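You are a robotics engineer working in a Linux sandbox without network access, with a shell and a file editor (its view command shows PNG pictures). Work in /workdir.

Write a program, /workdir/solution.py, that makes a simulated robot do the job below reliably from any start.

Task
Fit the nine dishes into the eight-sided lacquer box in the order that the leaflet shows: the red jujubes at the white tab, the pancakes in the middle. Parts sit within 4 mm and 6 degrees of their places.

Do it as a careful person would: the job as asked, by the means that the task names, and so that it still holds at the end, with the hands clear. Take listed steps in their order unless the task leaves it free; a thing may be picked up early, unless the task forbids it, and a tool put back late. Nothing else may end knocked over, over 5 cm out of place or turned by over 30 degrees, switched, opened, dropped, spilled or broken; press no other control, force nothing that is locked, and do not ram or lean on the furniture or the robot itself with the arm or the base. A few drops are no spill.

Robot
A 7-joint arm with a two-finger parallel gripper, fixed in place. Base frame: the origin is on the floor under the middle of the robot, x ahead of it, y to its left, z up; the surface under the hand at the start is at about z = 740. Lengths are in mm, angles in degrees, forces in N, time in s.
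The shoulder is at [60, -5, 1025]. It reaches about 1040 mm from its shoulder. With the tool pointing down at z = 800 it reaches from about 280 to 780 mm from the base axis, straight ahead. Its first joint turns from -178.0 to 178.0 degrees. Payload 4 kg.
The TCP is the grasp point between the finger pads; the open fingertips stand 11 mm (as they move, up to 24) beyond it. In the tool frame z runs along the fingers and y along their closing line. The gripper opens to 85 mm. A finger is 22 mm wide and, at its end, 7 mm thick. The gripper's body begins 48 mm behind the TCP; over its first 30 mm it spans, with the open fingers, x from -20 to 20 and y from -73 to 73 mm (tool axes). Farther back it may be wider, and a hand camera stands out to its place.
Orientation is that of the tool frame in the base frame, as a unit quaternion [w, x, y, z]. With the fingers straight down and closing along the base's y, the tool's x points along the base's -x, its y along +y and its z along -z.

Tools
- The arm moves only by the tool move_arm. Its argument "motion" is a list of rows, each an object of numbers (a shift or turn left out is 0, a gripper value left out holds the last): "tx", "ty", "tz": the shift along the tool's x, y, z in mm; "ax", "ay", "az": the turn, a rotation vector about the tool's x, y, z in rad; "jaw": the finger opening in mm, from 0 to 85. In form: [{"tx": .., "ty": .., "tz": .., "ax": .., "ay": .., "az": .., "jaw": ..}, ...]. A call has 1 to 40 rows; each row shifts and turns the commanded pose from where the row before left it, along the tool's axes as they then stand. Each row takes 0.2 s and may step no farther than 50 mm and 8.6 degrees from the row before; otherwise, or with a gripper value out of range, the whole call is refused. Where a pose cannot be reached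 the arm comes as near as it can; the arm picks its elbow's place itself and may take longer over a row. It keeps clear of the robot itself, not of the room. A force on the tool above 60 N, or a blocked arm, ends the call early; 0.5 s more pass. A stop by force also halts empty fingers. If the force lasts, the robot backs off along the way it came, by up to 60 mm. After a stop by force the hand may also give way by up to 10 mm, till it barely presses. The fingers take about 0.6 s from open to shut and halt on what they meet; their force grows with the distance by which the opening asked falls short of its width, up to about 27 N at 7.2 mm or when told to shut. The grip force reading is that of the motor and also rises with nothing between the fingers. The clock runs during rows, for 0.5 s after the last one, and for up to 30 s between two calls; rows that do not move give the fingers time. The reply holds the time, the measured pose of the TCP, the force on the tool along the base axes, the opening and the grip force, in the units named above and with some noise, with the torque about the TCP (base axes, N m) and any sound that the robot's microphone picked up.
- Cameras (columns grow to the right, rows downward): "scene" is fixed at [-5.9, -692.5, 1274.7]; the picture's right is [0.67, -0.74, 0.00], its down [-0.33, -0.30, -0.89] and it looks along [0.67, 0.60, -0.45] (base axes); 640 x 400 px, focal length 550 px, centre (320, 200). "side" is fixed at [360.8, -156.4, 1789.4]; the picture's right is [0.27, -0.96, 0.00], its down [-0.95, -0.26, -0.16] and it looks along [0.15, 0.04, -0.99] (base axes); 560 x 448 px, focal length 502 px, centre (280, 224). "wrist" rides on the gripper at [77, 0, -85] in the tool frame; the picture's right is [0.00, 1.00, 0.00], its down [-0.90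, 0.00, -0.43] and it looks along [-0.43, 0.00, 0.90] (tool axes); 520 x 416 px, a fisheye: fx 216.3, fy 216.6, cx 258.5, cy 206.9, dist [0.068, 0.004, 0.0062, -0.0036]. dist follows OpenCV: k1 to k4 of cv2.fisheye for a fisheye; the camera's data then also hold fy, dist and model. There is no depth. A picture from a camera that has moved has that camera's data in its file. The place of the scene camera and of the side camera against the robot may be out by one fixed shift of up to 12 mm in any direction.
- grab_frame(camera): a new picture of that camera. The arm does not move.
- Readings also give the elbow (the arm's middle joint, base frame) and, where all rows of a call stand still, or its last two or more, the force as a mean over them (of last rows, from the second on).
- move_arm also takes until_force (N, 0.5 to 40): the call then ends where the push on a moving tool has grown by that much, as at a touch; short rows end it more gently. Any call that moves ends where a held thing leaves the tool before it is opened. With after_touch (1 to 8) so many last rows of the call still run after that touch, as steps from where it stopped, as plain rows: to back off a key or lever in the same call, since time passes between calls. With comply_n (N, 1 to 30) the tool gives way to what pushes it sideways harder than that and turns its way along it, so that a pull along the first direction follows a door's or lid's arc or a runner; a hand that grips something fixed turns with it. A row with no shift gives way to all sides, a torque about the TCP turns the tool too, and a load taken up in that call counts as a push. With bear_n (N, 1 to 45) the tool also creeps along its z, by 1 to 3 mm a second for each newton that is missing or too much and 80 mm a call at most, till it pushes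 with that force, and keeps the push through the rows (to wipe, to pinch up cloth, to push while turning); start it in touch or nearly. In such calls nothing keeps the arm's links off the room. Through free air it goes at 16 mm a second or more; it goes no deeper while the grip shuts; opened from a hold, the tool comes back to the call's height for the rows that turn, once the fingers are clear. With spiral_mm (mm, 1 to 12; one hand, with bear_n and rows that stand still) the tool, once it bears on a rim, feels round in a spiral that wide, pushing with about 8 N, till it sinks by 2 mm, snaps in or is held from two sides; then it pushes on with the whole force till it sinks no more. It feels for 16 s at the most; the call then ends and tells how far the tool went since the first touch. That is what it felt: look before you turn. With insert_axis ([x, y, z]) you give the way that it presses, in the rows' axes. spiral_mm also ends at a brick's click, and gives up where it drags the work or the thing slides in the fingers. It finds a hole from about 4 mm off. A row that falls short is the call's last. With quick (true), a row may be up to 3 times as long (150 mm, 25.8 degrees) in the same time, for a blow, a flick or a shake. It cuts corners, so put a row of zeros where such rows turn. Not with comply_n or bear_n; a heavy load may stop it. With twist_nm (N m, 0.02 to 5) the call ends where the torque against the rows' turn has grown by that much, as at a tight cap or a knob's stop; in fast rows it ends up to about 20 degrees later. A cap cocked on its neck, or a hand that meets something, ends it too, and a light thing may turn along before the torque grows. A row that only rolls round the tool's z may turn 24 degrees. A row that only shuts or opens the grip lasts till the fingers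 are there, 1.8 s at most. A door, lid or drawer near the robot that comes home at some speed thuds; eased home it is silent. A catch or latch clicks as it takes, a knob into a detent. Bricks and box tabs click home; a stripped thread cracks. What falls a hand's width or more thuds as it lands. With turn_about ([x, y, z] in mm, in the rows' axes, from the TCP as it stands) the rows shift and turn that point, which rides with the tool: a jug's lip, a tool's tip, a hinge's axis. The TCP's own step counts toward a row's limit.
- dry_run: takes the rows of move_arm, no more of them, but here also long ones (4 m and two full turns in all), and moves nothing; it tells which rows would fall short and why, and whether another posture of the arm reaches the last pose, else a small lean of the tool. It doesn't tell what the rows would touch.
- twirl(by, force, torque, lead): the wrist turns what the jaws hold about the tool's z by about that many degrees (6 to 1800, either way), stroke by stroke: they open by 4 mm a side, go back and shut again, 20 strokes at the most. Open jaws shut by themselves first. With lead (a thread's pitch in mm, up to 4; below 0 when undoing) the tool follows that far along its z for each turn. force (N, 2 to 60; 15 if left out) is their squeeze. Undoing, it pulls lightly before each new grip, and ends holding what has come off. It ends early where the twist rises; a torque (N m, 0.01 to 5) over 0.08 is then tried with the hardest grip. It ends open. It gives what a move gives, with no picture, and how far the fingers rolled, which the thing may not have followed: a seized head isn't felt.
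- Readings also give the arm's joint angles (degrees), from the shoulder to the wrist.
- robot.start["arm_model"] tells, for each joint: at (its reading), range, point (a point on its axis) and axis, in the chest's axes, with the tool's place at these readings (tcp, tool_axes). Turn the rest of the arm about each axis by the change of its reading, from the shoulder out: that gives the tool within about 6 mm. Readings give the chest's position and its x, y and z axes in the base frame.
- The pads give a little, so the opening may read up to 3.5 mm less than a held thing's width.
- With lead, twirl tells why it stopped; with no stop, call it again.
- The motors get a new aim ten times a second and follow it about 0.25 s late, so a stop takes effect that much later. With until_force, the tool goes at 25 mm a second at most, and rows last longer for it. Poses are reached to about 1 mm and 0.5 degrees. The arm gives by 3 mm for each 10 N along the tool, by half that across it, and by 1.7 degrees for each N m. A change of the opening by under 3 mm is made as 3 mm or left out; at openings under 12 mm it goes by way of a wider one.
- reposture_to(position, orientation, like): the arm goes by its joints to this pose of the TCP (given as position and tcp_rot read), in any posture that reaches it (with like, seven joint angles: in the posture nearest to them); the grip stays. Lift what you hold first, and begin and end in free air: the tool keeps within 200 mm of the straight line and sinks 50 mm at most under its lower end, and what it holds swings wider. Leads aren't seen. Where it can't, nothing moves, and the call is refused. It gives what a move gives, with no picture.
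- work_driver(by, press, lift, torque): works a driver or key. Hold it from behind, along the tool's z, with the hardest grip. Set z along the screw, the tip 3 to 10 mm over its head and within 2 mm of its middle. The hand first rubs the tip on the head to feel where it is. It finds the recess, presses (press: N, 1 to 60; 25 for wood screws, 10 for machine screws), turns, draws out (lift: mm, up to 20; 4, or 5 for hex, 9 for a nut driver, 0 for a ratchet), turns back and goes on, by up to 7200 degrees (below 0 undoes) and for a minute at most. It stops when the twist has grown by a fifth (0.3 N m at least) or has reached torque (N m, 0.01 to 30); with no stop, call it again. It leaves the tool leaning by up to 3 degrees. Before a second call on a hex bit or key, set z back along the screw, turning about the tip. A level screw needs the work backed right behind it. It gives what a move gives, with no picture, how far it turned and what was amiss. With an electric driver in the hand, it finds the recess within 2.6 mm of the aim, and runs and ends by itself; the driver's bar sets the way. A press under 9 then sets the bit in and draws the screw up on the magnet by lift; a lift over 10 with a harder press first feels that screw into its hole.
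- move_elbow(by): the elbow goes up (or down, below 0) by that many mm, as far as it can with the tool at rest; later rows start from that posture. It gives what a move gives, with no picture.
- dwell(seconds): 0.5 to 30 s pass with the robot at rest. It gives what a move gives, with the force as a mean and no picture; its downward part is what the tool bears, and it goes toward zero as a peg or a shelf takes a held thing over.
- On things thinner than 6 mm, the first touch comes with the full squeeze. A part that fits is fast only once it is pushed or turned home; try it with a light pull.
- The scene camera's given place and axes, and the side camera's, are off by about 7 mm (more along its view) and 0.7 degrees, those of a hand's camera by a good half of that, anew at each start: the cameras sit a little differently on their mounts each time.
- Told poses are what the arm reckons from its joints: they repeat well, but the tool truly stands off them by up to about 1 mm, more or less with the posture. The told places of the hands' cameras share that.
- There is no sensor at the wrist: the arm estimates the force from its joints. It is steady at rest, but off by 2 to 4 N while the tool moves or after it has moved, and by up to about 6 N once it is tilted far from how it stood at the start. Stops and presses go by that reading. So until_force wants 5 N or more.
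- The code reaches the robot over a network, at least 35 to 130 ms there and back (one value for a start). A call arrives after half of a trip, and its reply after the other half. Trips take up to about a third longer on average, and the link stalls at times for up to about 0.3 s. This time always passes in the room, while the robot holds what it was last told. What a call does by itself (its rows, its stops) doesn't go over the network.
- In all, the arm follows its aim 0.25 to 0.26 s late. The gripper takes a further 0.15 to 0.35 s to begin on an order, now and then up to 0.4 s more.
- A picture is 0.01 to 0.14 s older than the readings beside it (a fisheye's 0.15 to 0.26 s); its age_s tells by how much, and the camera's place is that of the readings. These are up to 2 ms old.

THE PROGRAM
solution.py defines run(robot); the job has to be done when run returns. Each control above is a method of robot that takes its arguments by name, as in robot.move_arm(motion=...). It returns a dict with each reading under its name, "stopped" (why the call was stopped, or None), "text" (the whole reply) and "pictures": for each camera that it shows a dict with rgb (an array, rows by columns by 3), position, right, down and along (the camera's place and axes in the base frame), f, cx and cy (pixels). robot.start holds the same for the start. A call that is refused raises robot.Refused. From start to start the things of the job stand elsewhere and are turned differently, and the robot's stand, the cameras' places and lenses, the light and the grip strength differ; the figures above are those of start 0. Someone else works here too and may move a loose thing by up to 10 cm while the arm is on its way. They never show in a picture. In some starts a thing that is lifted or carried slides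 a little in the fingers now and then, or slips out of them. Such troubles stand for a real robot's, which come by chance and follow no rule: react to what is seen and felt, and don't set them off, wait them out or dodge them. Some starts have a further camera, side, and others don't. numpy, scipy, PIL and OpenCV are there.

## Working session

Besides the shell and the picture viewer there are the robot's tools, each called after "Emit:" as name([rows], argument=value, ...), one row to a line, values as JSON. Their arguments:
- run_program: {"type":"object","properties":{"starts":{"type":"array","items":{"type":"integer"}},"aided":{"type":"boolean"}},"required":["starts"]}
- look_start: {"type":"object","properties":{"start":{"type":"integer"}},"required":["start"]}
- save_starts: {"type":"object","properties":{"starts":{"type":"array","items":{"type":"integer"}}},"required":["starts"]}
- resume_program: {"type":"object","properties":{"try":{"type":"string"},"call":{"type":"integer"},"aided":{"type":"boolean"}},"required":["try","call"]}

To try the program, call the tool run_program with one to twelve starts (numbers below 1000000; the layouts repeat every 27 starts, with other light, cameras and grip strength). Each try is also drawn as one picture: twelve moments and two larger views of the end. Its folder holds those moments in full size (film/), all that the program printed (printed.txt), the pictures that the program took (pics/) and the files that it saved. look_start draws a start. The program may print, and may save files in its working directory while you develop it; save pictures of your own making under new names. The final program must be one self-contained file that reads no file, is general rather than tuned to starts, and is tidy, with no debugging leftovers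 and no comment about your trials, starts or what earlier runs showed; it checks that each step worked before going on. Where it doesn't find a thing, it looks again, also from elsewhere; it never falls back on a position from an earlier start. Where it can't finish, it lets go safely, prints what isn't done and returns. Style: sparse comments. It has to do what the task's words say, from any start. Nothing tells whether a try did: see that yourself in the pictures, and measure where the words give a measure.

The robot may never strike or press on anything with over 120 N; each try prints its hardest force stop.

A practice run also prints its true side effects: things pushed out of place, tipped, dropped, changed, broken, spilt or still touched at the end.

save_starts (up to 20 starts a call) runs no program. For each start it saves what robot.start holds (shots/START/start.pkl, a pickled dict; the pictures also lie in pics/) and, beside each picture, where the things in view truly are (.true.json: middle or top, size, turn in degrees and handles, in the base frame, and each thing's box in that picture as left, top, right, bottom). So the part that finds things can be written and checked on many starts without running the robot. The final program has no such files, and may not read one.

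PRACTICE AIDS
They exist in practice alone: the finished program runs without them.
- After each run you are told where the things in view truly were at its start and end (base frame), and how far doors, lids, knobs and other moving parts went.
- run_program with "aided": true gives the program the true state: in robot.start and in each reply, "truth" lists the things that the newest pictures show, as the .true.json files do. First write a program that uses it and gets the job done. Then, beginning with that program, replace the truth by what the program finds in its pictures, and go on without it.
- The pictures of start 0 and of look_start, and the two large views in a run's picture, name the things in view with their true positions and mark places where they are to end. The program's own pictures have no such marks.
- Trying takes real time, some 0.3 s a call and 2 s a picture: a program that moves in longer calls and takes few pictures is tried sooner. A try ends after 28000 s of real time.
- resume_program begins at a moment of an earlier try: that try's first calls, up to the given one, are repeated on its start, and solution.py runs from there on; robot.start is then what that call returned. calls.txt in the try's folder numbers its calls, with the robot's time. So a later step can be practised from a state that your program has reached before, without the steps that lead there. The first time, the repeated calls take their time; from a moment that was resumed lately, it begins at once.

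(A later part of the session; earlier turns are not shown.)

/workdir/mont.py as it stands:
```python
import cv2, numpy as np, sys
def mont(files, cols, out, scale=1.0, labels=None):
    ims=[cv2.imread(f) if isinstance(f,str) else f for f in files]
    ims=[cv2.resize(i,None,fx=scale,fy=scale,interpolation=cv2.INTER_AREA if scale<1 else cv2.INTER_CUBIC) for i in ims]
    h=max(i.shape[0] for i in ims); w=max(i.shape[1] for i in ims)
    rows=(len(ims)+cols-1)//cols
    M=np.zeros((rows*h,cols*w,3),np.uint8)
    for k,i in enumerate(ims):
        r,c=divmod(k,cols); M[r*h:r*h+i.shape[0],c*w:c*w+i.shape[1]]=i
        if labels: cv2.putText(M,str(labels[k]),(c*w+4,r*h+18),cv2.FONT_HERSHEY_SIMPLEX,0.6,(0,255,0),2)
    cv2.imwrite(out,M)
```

View /workdir/v/a.png

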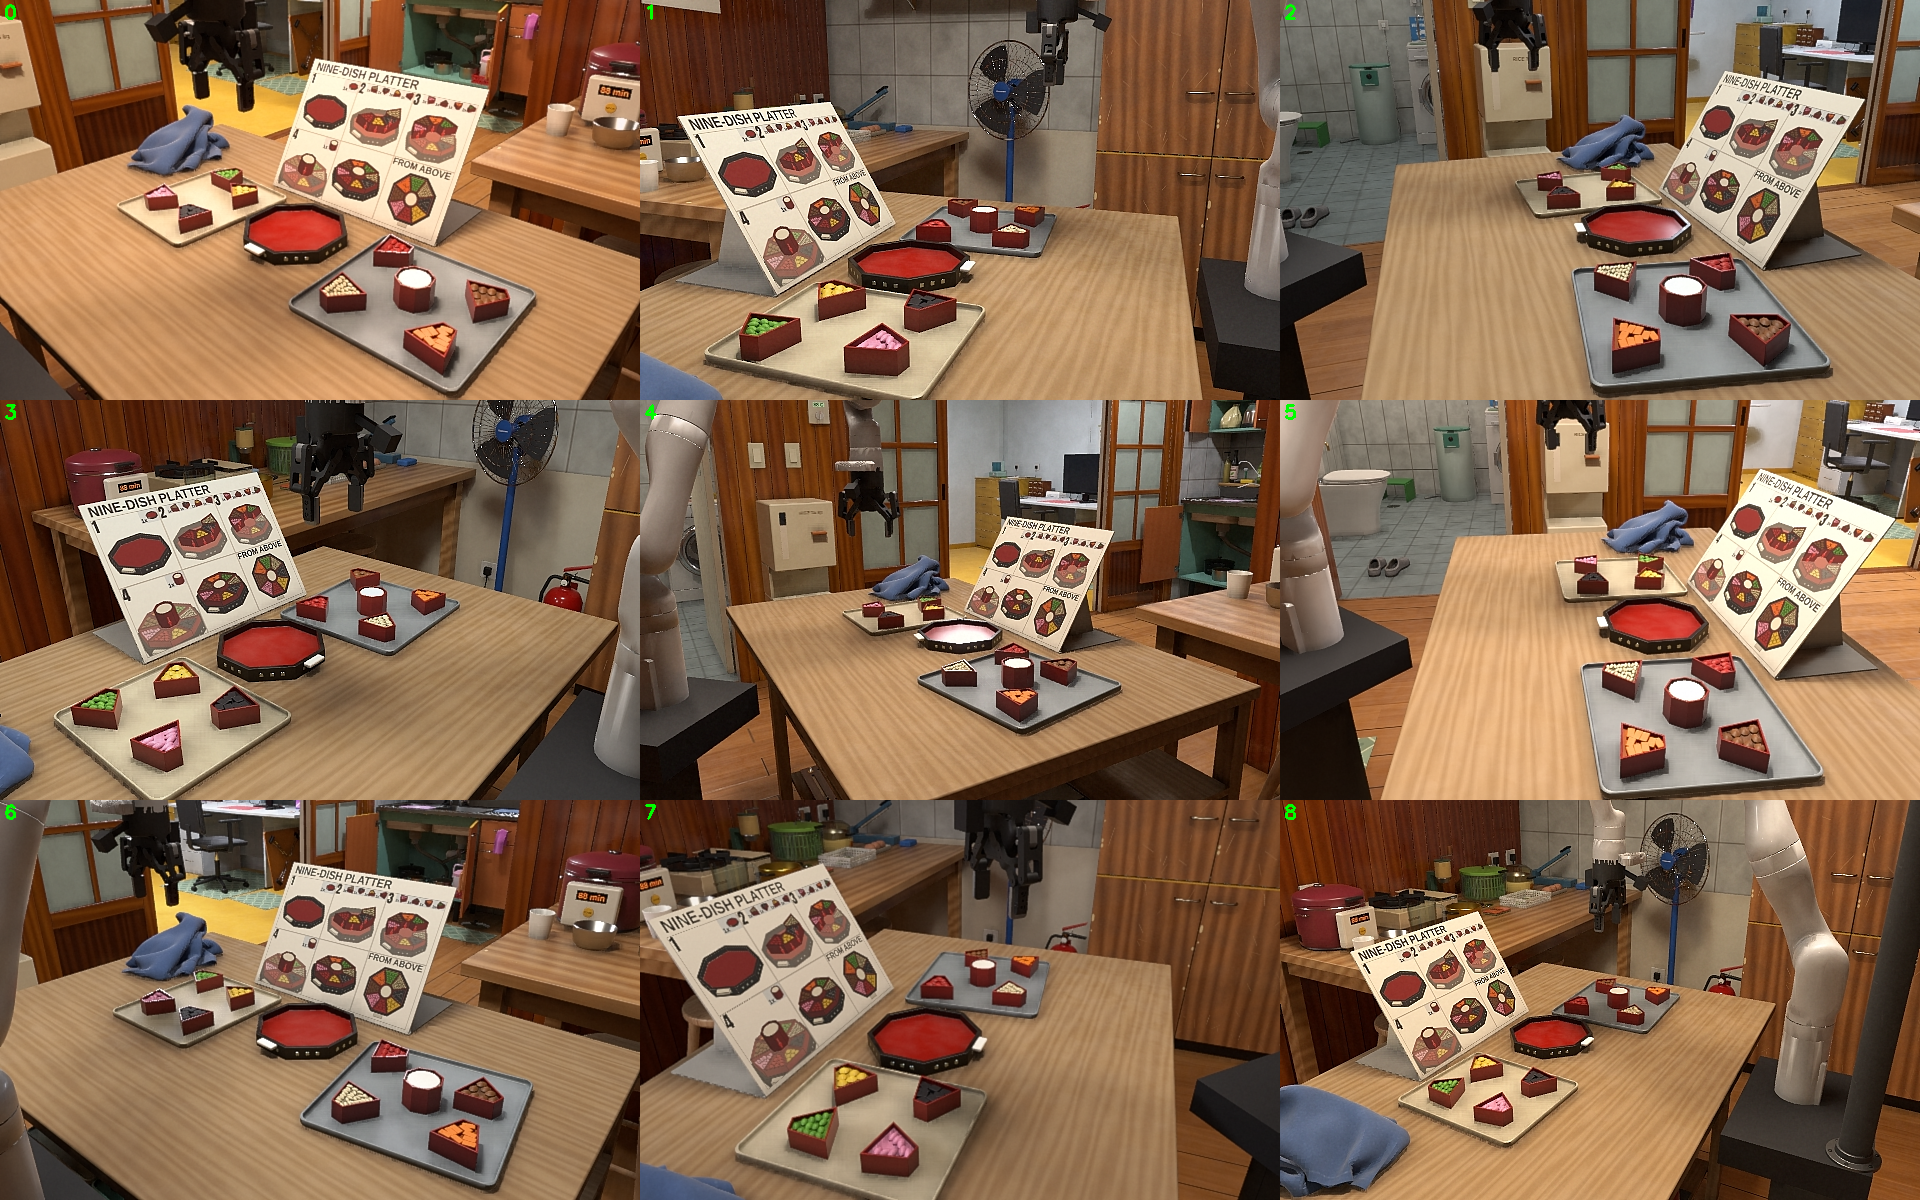

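View /workdir/v/b.png

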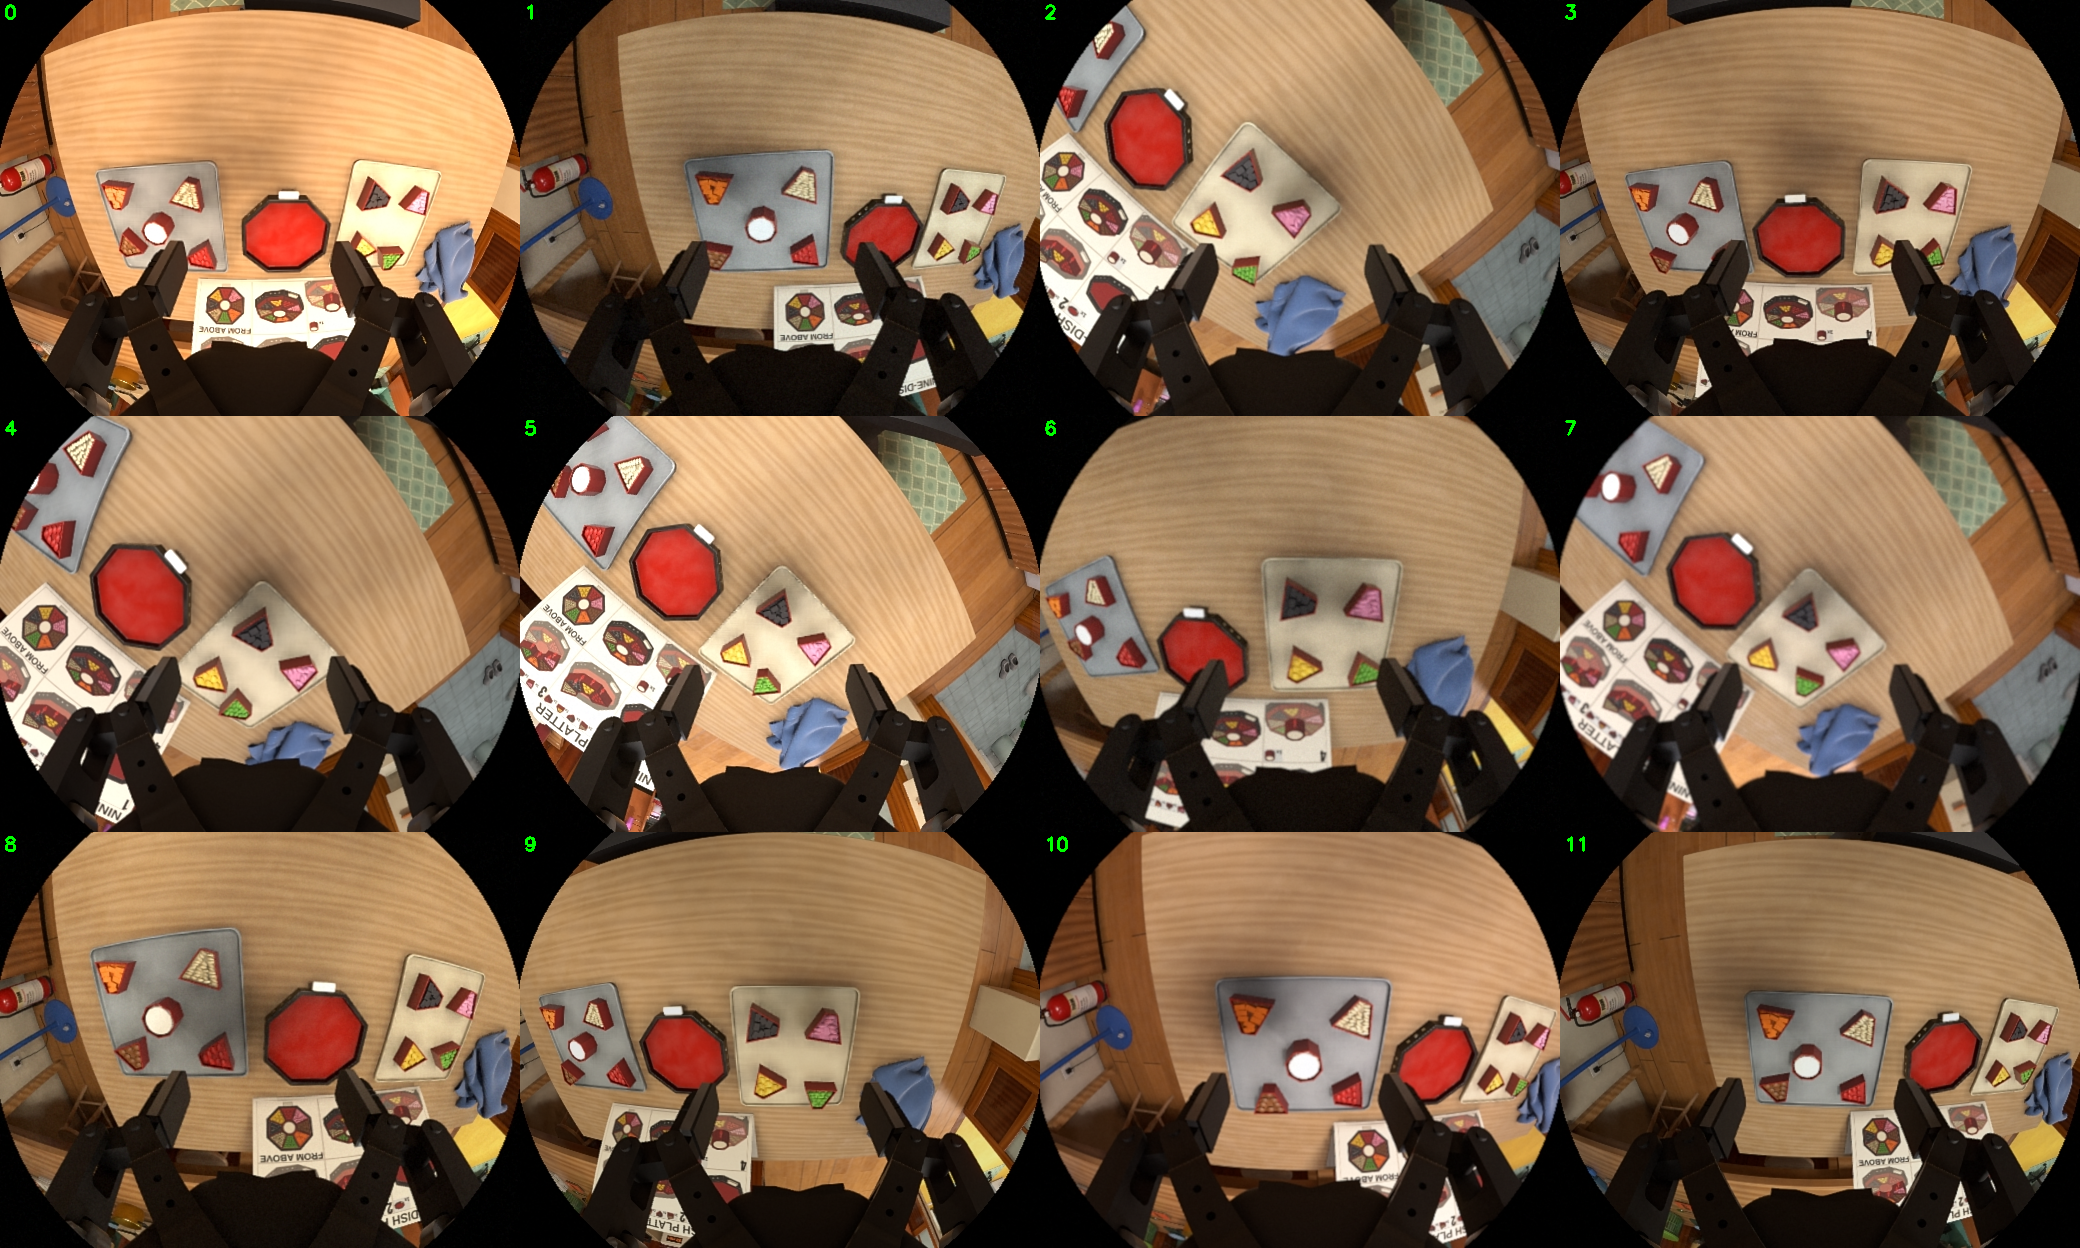

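```bash
cd /workdir; python3 -c "
from mont import mont
mont([f'shots/{i}/pics/000_side.png' for i in range(12)],4,'v/a.png',1,list(range(12)))
import cv2
im=cv2.imread('shots/0/pics/000_scene.png')[50:260,265:500]
cv2.imwrite('v/b.png',cv2.resize(im,None,fx=6,fy=6,interpolation=cv2.INTER_CUBIC))
"
python3 - <<'E'
import json,pickle
for i in range(27):
    d=pickle.load(open(f'shots/{i}/start.pkl','rb'))
    T={}
    for c in d['pictures']:
        for t in json.load(open(f'shots/{i}/pics/000_{c}.true.json'))['things']: T[t['name']]=t
    print(i,' '.join(f"{n[:4]}({T[n]['centre'][0]:.0f},{T[n]['centre'][1]:.0f},{T[n]['yaw']:.0f})" for n in sorted(T) if 'dish' in n), d['tcp_rot'], d['joint angles'])
E
```

```text
0 ches(672,139,-128) gink(709,231,-92) juju(690,-238,-169) panc(612,-325,-79) pers(534,-411,-99) pine(530,-242,71) rice(542,262,77) sesa(536,146,-13) waln(668,-421,-142) [0.0, 0.0, 1.0, 0.0] [2.0, 12.8, 21.5, 88.8, -4.7, 79.3, -160.1]
1 ches(668,297,-125) gink(685,429,6) juju(660,-66,-167) panc(586,-156,-77) pers(511,-245,-97) pine(501,-76,73) rice(532,413,80) sesa(532,297,-10) waln(677,-264,-101) [0.001, 0.0, 1.0, 0.001] [12.9, 14.5, 40.0, 90.3, -9.6, 78.5, -152.0]
2 ches(621,-410,-168) gink(740,-343,168) juju(333,-708,135) panc(217,-692,-135) pers(102,-676,-155) pine(241,-578,15) rice(603,-232,37) sesa(523,-316,-53) waln(194,-807,-130) [0.0, -0.001, 1.0, 0.0] [-7.3, 27.4, 34.4, 76.5, -15.3, 80.7, -138.7]
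3 ches(668,297,-125) gink(683,417,-150) juju(681,-64,-168) panc(605,-152,-78) pers(528,-240,-98) pine(521,-70,72) rice(532,413,80) sesa(532,297,-10) waln(714,-258,-107) [0.0, 0.0, 1.0, 0.0] [-15.0, 24.2, -54.7, 86.1, 19.9, 80.0, 139.2]
4 ches(682,-333,-170) gink(768,-280,-38) juju(390,-604,155) panc(275,-628,-115) pers(161,-652,-135) pine(258,-512,35) rice(668,-155,35) sesa(586,-237,-55) waln(329,-709,-127) [0.0, 0.0, 1.0, 0.0] [-10.9, 28.0, 29.9, 80.6, -14.0, 75.1, -138.5]
5 ches(647,-368,-170) gink(731,-306,98) juju(372,-653,142) panc(255,-652,-128) pers(138,-650,-148) pine(264,-535,22) rice(633,-190,35) sesa(551,-272,-55) waln(224,-747,31) [0.0, 0.0, 1.0, 0.0] [-16.2, 26.5, 30.5, 70.6, -13.1, 86.2, -135.1]
6 ches(668,247,-125) gink(681,382,-12) juju(651,-145,-161) panc(585,-242,-71) pers(520,-338,-91) pine(493,-170,79) rice(532,363,80) sesa(532,247,-10) waln(629,-322,165) [0.0, 0.0, 1.0, 0.0] [14.4, 28.6, -26.0, 76.9, 12.4, 77.3, 139.6]
7 ches(682,-333,-170) gink(757,-240,-115) juju(421,-596,150) panc(305,-610,-120) pers(189,-625,-140) pine(298,-494,30) rice(668,-155,35) sesa(586,-237,-55) waln(273,-707,-118) [0.0, 0.0, 1.0, 0.0] [-5.6, 26.7, 34.1, 73.5, -14.6, 84.1, -141.7]
8 ches(675,242,-128) gink(681,357,-73) juju(661,-161,-168) panc(584,-248,-78) pers(506,-335,-98) pine(501,-165,72) rice(546,365,77) sesa(539,249,-13) waln(666,-331,-73) [0.0, 0.0, 1.0, 0.0] [16.2, 28.2, 41.7, 79.3, -18.6, 79.5, -154.6]
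9 ches(668,247,-125) gink(701,363,-94) juju(656,-120,-169) panc(578,-207,-79) pers(500,-293,-99) pine(496,-123,71) rice(532,363,80) sesa(532,247,-10) waln(674,-316,-131) [0.001, 0.0, 1.0, 0.001] [28.1, 26.3, -10.9, 72.9, 4.8, 81.2, 141.4]
10 ches(668,193,-130) gink(691,316,-107) juju(671,-179,-169) panc(592,-265,-79) pers(513,-351,-99) pine(511,-181,71) rice(541,319,75) sesa(532,203,-15) waln(688,-330,91) [0.0, 0.0, 1.0, 0.0] [-16.1, 28.1, 28.3, 79.9, -13.3, 75.4, -135.1]
11 ches(669,251,-127) gink(672,367,-72) juju(694,-154,-172) panc(610,-255,178) pers(528,-318,-102) pine(534,-148,68) rice(536,371,78) sesa(533,255,-12) waln(688,-324,-77) [0.0, 0.0, 1.0, 0.0] [-6.5, 21.8, 36.7, 79.4, -12.9, 83.0, -137.1]
12 ches(668,297,-125) gink(688,396,-167) juju(646,-94,-164) panc(575,-187,-74) pers(505,-280,-94) pine(487,-111,76) rice(532,413,80) sesa(532,297,-10) waln(668,-280,-169) [0.0, 0.0, 1.0, 0.0] [15.1, 25.6, -24.8, 74.3, 10.5, 82.3, 140.8]
13 ches(682,-333,-170) gink(773,-278,-79) juju(418,-625,136) panc(302,-611,-134) pers(186,-597,-154) pine(323,-496,16) rice(668,-155,35) sesa(586,-237,-55) waln(270,-738,171) [0.0, 0.0, 1.0, 0.0] [-92.4, 9.2, 1.7, 92.5, -0.3, 78.4, -85.9]
14 ches(612,-404,-170) gink(718,-349,-156) juju(331,-665,148) panc(215,-675,-122) pers(99,-684,-142) pine(212,-558,28) rice(598,-226,35) sesa(516,-308,-55) waln(280,-753,43) [0.0, 0.0, 1.0, 0.0] [-81.4, 21.3, 0.2, 89.4, -0.1, 69.3, -98.5]
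15 ches(718,-298,-170) gink(821,-240,166) juju(450,-569,142) panc(333,-567,-128) pers(216,-564,-148) pine(342,-450,22) rice(704,-119,35) sesa(622,-201,-55) waln(313,-690,50) [0.0, 0.0, 1.0, 0.0] [11.6, 30.8, 43.0, 84.8, -21.4, 72.9, -146.3]
16 ches(668,247,-125) gink(699,374,-7) juju(683,-151,-167) panc(607,-239,-77) pers(531,-328,-97) pine(523,-158,73) rice(532,363,80) sesa(532,247,-10) waln(708,-297,-146) [0.0, 0.0, 1.0, 0.0] [-10.0, 24.9, 30.8, 84.2, -13.0, 74.5, -138.0]
17 ches(668,247,-125) gink(700,371,-145) juju(650,-138,-159) panc(587,-236,-69) pers(524,-334,-89) pine(493,-167,81) rice(532,363,80) sesa(532,247,-10) waln(686,-235,18) [0.001, -0.001, 1.0, 0.001] [35.2, 15.5, -9.0, 89.6, 2.5, 75.0, 135.7]
18 ches(668,297,-125) gink(668,413,-70) juju(662,-82,-167) panc(587,-172,-77) pers(512,-261,-97) pine(502,-91,73) rice(532,413,80) sesa(532,297,-10) waln(691,-268,-77) [0.0, 0.0, 1.0, 0.0] [-23.8, 26.3, 23.5, 71.7, -10.3, 84.0, -133.8]
19 ches(668,197,-125) gink(689,338,-70) juju(674,-186,-168) panc(597,-274,-78) pers(520,-362,-98) pine(514,-192,72) rice(532,313,80) sesa(532,197,-10) waln(672,-368,-20) [0.0, 0.0, 1.0, 0.0] [21.0, 12.5, 41.7, 90.0, -8.4, 80.8, -158.5]
20 ches(668,247,-125) gink(668,363,-70) juju(655,-128,-167) panc(580,-218,-77) pers(506,-308,-97) pine(495,-138,73) rice(532,363,80) sesa(532,247,-10) waln(665,-298,-72) [0.0, 0.001, 1.0, -0.001] [-31.8, 25.7, -70.8, 83.1, 24.2, 88.2, 142.1]
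21 ches(668,247,-125) gink(668,363,-70) juju(682,-154,-171) panc(600,-237,-81) pers(518,-320,-101) pine(522,-150,69) rice(532,363,80) sesa(532,247,-10) waln(644,-330,-12) [0.0, 0.0, 1.0, 0.0] [-0.7, 18.5, -38.0, 91.7, 11.7, 73.9, 140.8]
22 ches(673,251,-123) gink(669,367,-68) juju(695,-124,-170) panc(615,-208,-80) pers(534,-293,-100) pine(535,-123,70) rice(533,363,82) sesa(537,247,-8) waln(714,-228,-83) [0.0, 0.001, 1.0, -0.001] [-34.5, 16.6, 10.7, 95.0, -3.2, 68.7, -134.2]
23 ches(612,-404,-170) gink(694,-322,-115) juju(325,-668,155) panc(211,-692,-115) pers(97,-716,-135) pine(194,-577,35) rice(598,-225,35) sesa(516,-307,-55) waln(240,-794,-133) [0.001, 0.0, 1.0, -0.001] [-35.3, 15.1, 9.0, 96.1, -2.5, 69.0, -135.1]
24 ches(668,197,-125) gink(670,341,-32) juju(653,-188,-162) panc(585,-283,-72) pers(517,-378,-92) pine(494,-209,78) rice(532,313,80) sesa(532,197,-10) waln(671,-291,-96) [0.001, 0.0, 1.0, 0.0] [-32.4, 23.5, -65.0, 85.1, 21.4, 84.8, 147.3]
25 ches(668,197,-125) gink(668,313,-70) juju(653,-201,-165) panc(582,-293,-75) pers(510,-385,-95) pine(494,-216,75) rice(532,313,80) sesa(532,197,-10) waln(679,-309,-78) [0.0, 0.0, 1.0, 0.0] [17.6, 28.7, -21.8, 79.1, 10.7, 74.2, 140.1]
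26 ches(670,194,-126) gink(673,310,-71) juju(666,-200,-163) panc(597,-294,-73) pers(528,-388,-93) pine(507,-219,77) rice(537,313,79) sesa(534,197,-11) waln(694,-385,-91) [0.0, 0.0, 1.0, 0.0] [36.4, 15.4, -7.7, 89.3, 2.1, 75.4, 135.7]
```

View /workdir/v/a.png

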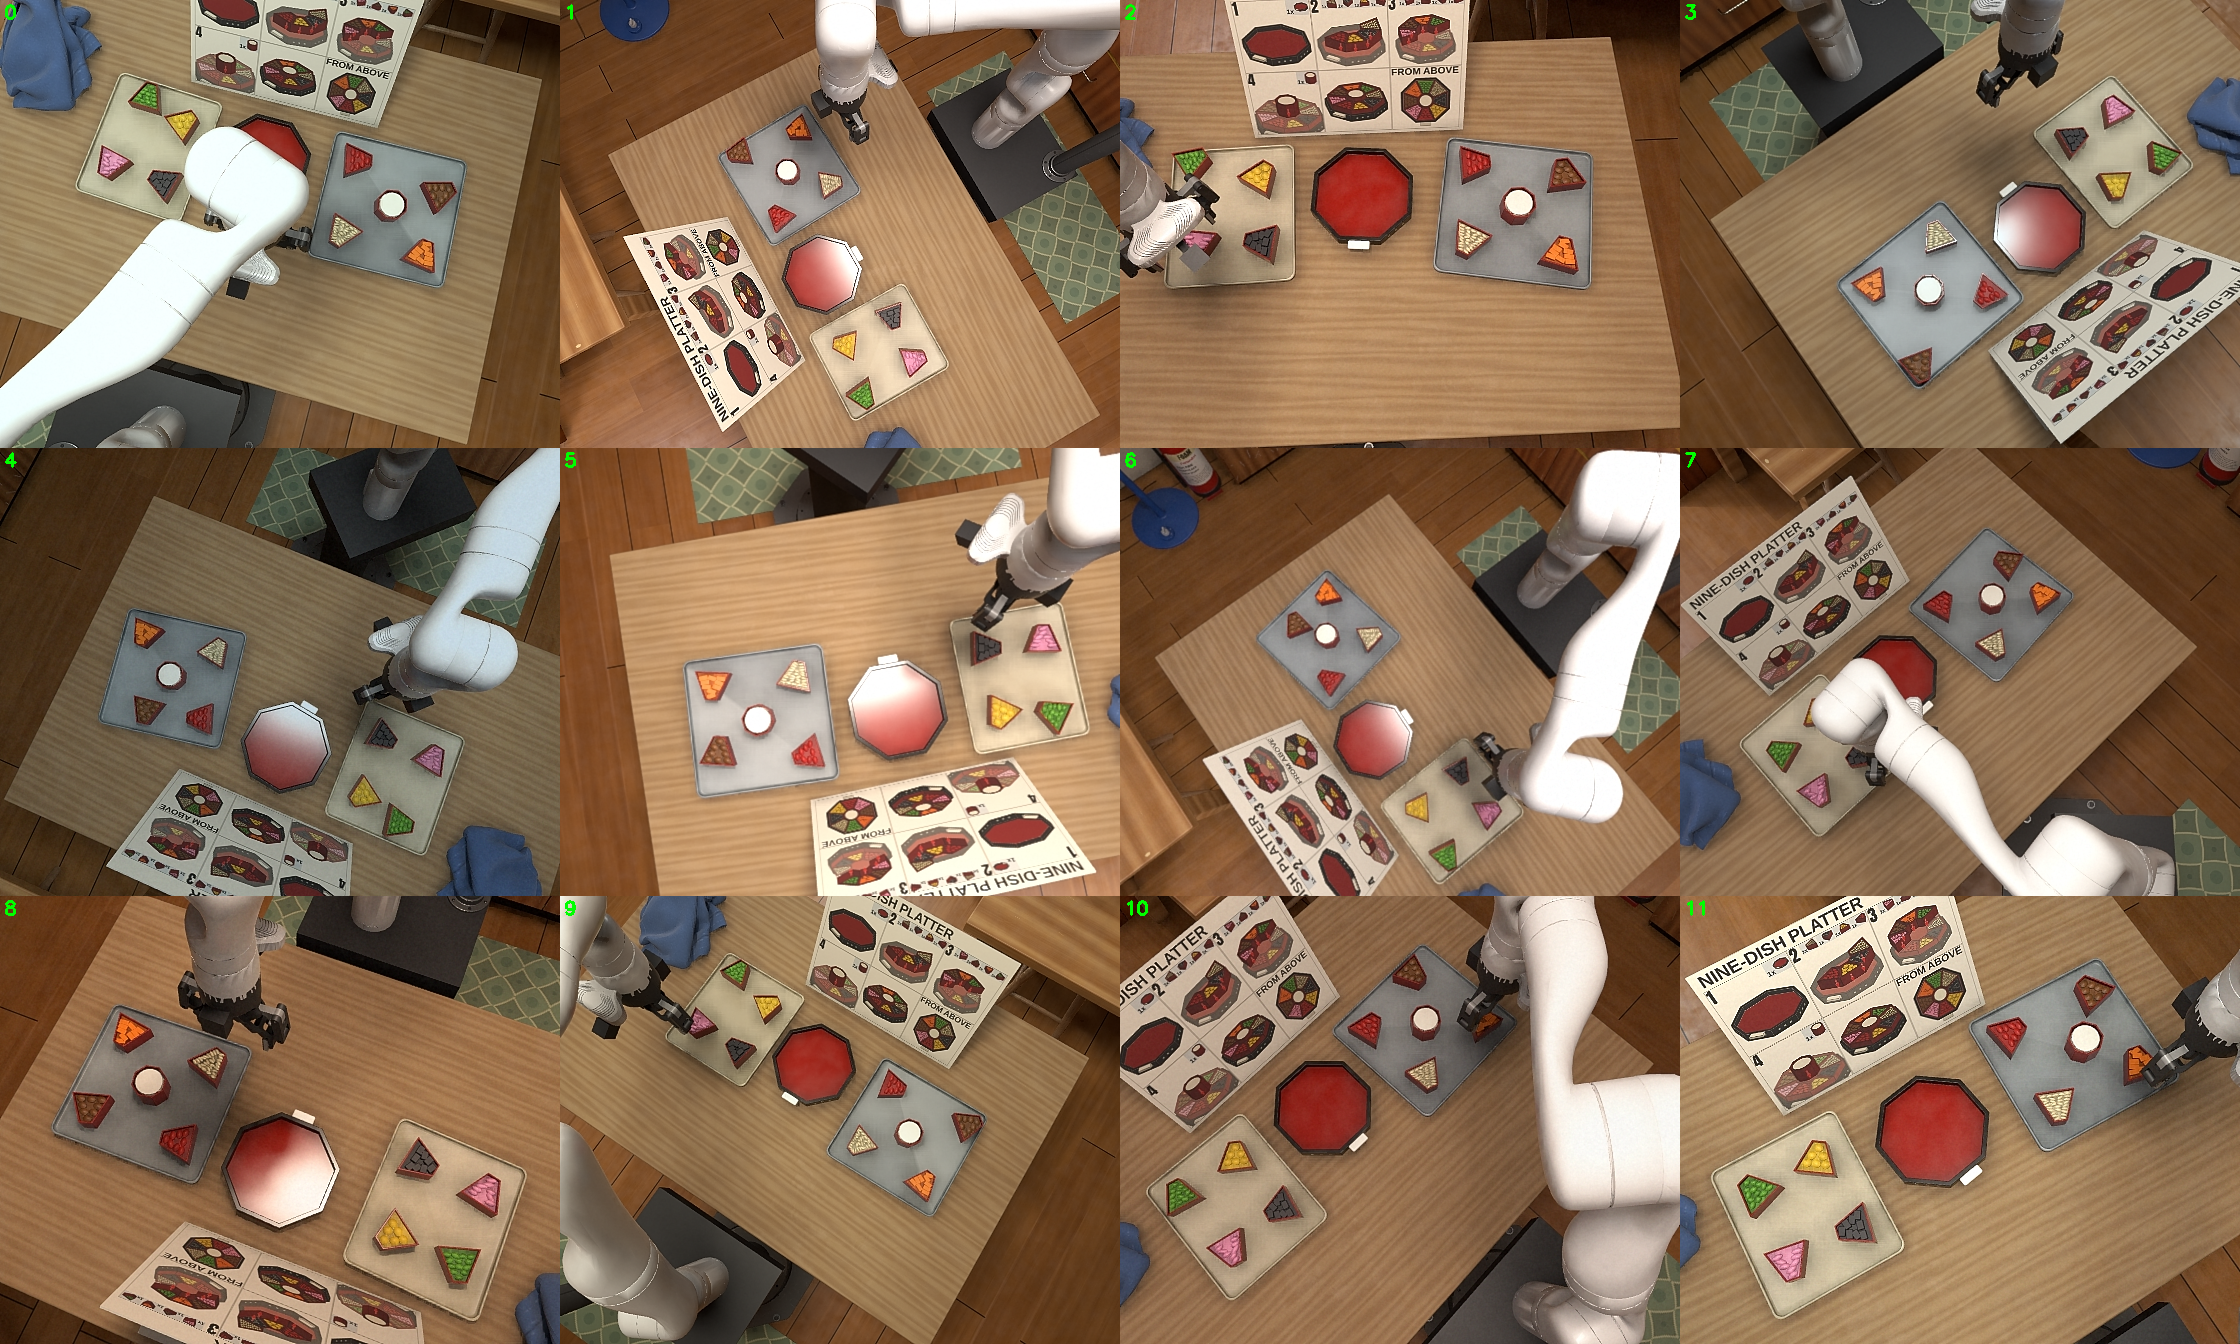

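View /workdir/v/b.png

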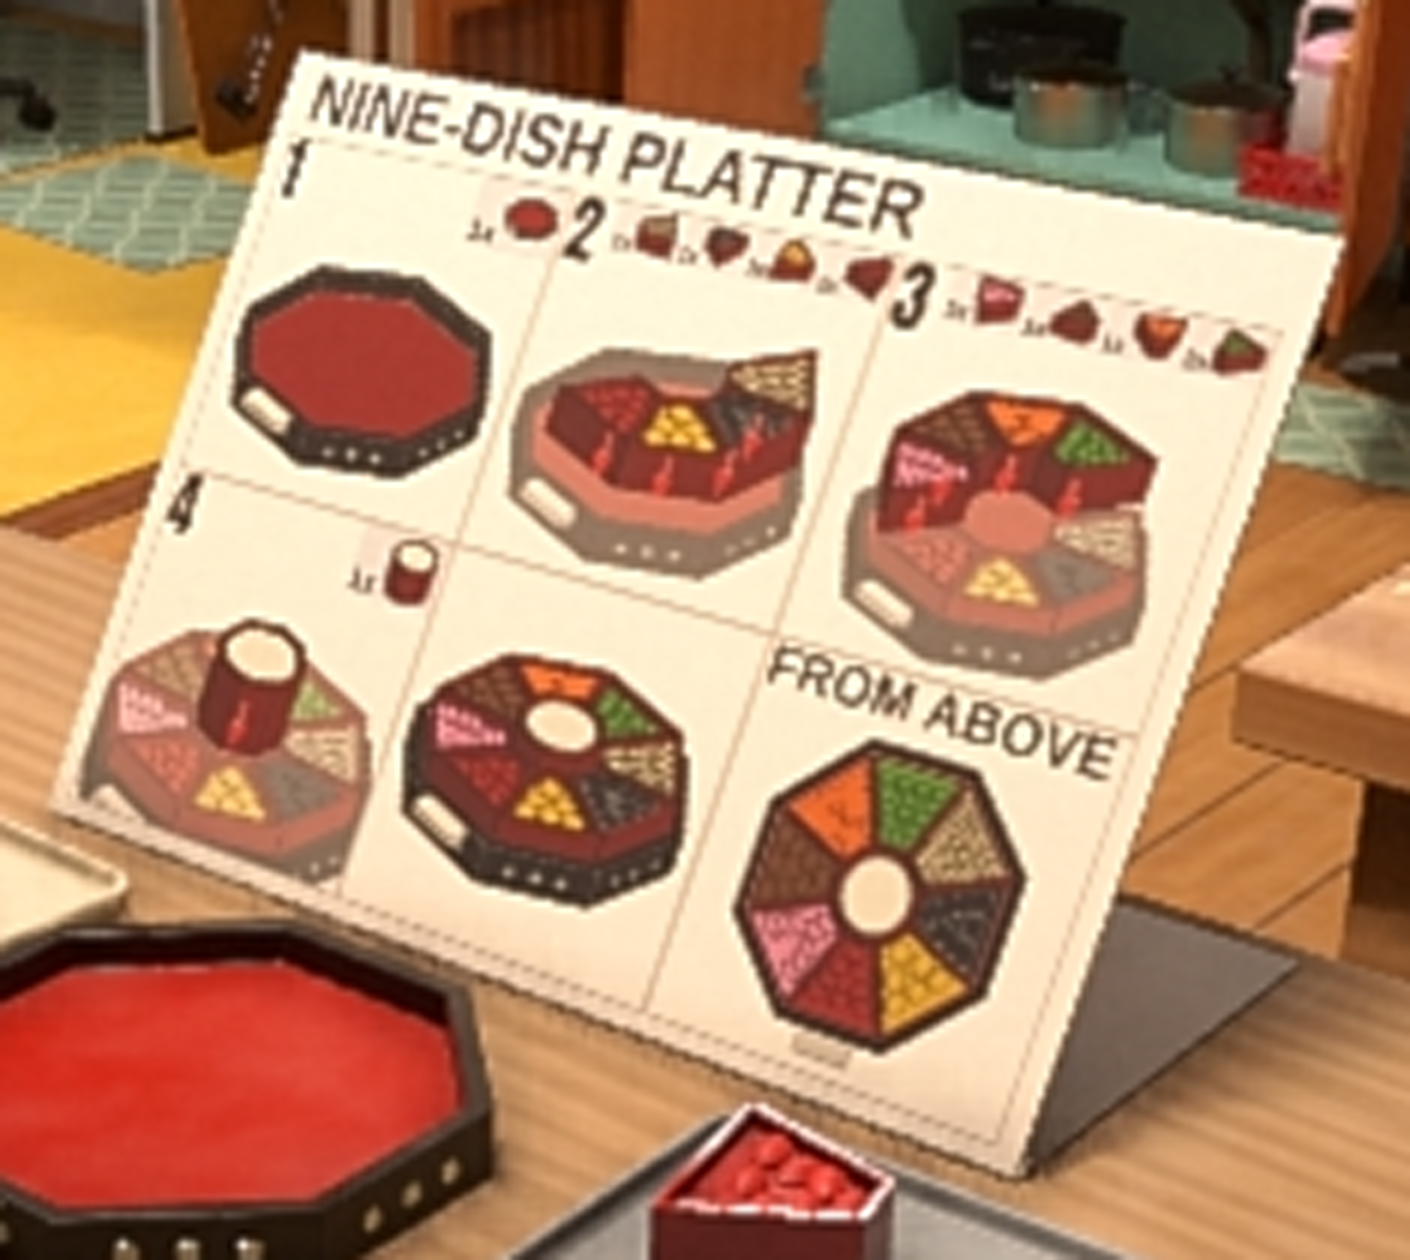

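Emit:
look_start(start=21)

```text
time_s: 0.0
position: [419.9, 187.9, 1029.6]
tcp_rot: [0.0, 0.0, 1.0, 0.0]
wrist_force: [0.0, 0.0, 0.0]
torque: [0.0, 0.0, 0.0]
width: 85.2
grasp_force: 0.0
joint angles: [-0.7, 18.5, -38.0, 91.7, 11.7, 73.9, 140.8]
elbow: [189.9, -7.9, 1424.9]
chest position: [-0.0, -0.0, 1024.9]
chest axes: [[1.0, -0.0002, 0.0], [0.0002, 1.0, 0.0], [0.0, 0.0, 1.0]]
pictures: runs/003_start21/pics/000_scene.png, runs/003_start21/pics/000_wrist.png, runs/003_start21/pics/000_side.png
```

```bash
cd /workdir; cat > geo.py <<'E'
import numpy as np, cv2, json, pickle
def project(cam,P):
    P=np.asarray(P,float); d=P-np.asarray(cam['position'])
    x=d@np.asarray(cam['right']); y=d@np.asarray(cam['down']); z=d@np.asarray(cam['along'])
    if cam.get('model')=='fisheye':
        r=np.hypot(x,y)+1e-12; th=np.arctan2(r,z); k=cam['dist']; t2=th*th
        td=th*(1+t2*(k[0]+t2*(k[1]+t2*(k[2]+t2*k[3]))))
        return np.stack([cam['f']*td*x/r+cam['cx'],cam['fy']*td*y/r+cam['cy']],-1)
    return np.stack([cam['f']*x/z+cam['cx'],cam['f']*y/z+cam['cy']],-1)
def load(i):
    d=pickle.load(open(f'shots/{i}/start.pkl','rb')); T={}
    for c in d['pictures']:
        for t in json.load(open(f'shots/{i}/pics/000_{c}.true.json'))['things']: T[t['name']]=t
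    return d,T
def ortho(cam,c,z,half,res,rgb=None):
    n=int(2*half/res); g=(np.arange(n)-n/2+.5)*res
    X,Y=np.meshgrid(-g,-g,indexing='ij')
    P=np.stack([X+c[0],Y+c[1],np.full_like(X,z)],-1)
    uv=project(cam,P).astype(np.float32)
    return cv2.remap(cam['rgb'] if rgb is None else rgb,uv[...,0],uv[...,1],cv2.INTER_CUBIC)
E
python3 - <<'E'
from geo import *
from mont import mont
ims=[]
for i in range(40):
    d,T=load(i); cam=d['pictures']['scene']
    b=T['eight-sided lacquer box']; c=np.array(b['centre'])
    a=0 if c[1]>-200 else -np.pi/4
    f=np.array([np.cos(a),np.sin(a),0])
    uv=project(cam,c+f*200+[0,0,100])
    x,y=int(uv[0]),int(uv[1])
    im=cv2.copyMakeBorder(cam['rgb'],200,200,200,200,0)[y+200-100:y+200+110,x+200-130:x+200+130]
    ims.append(im[...,::-1].copy())
mont(ims[:20],5,'v/a.png',1.6,list(range(20)))
mont(ims[20:],5,'v/b.png',1.6,list(range(20,40)))
E
```

```text
(no output)
```

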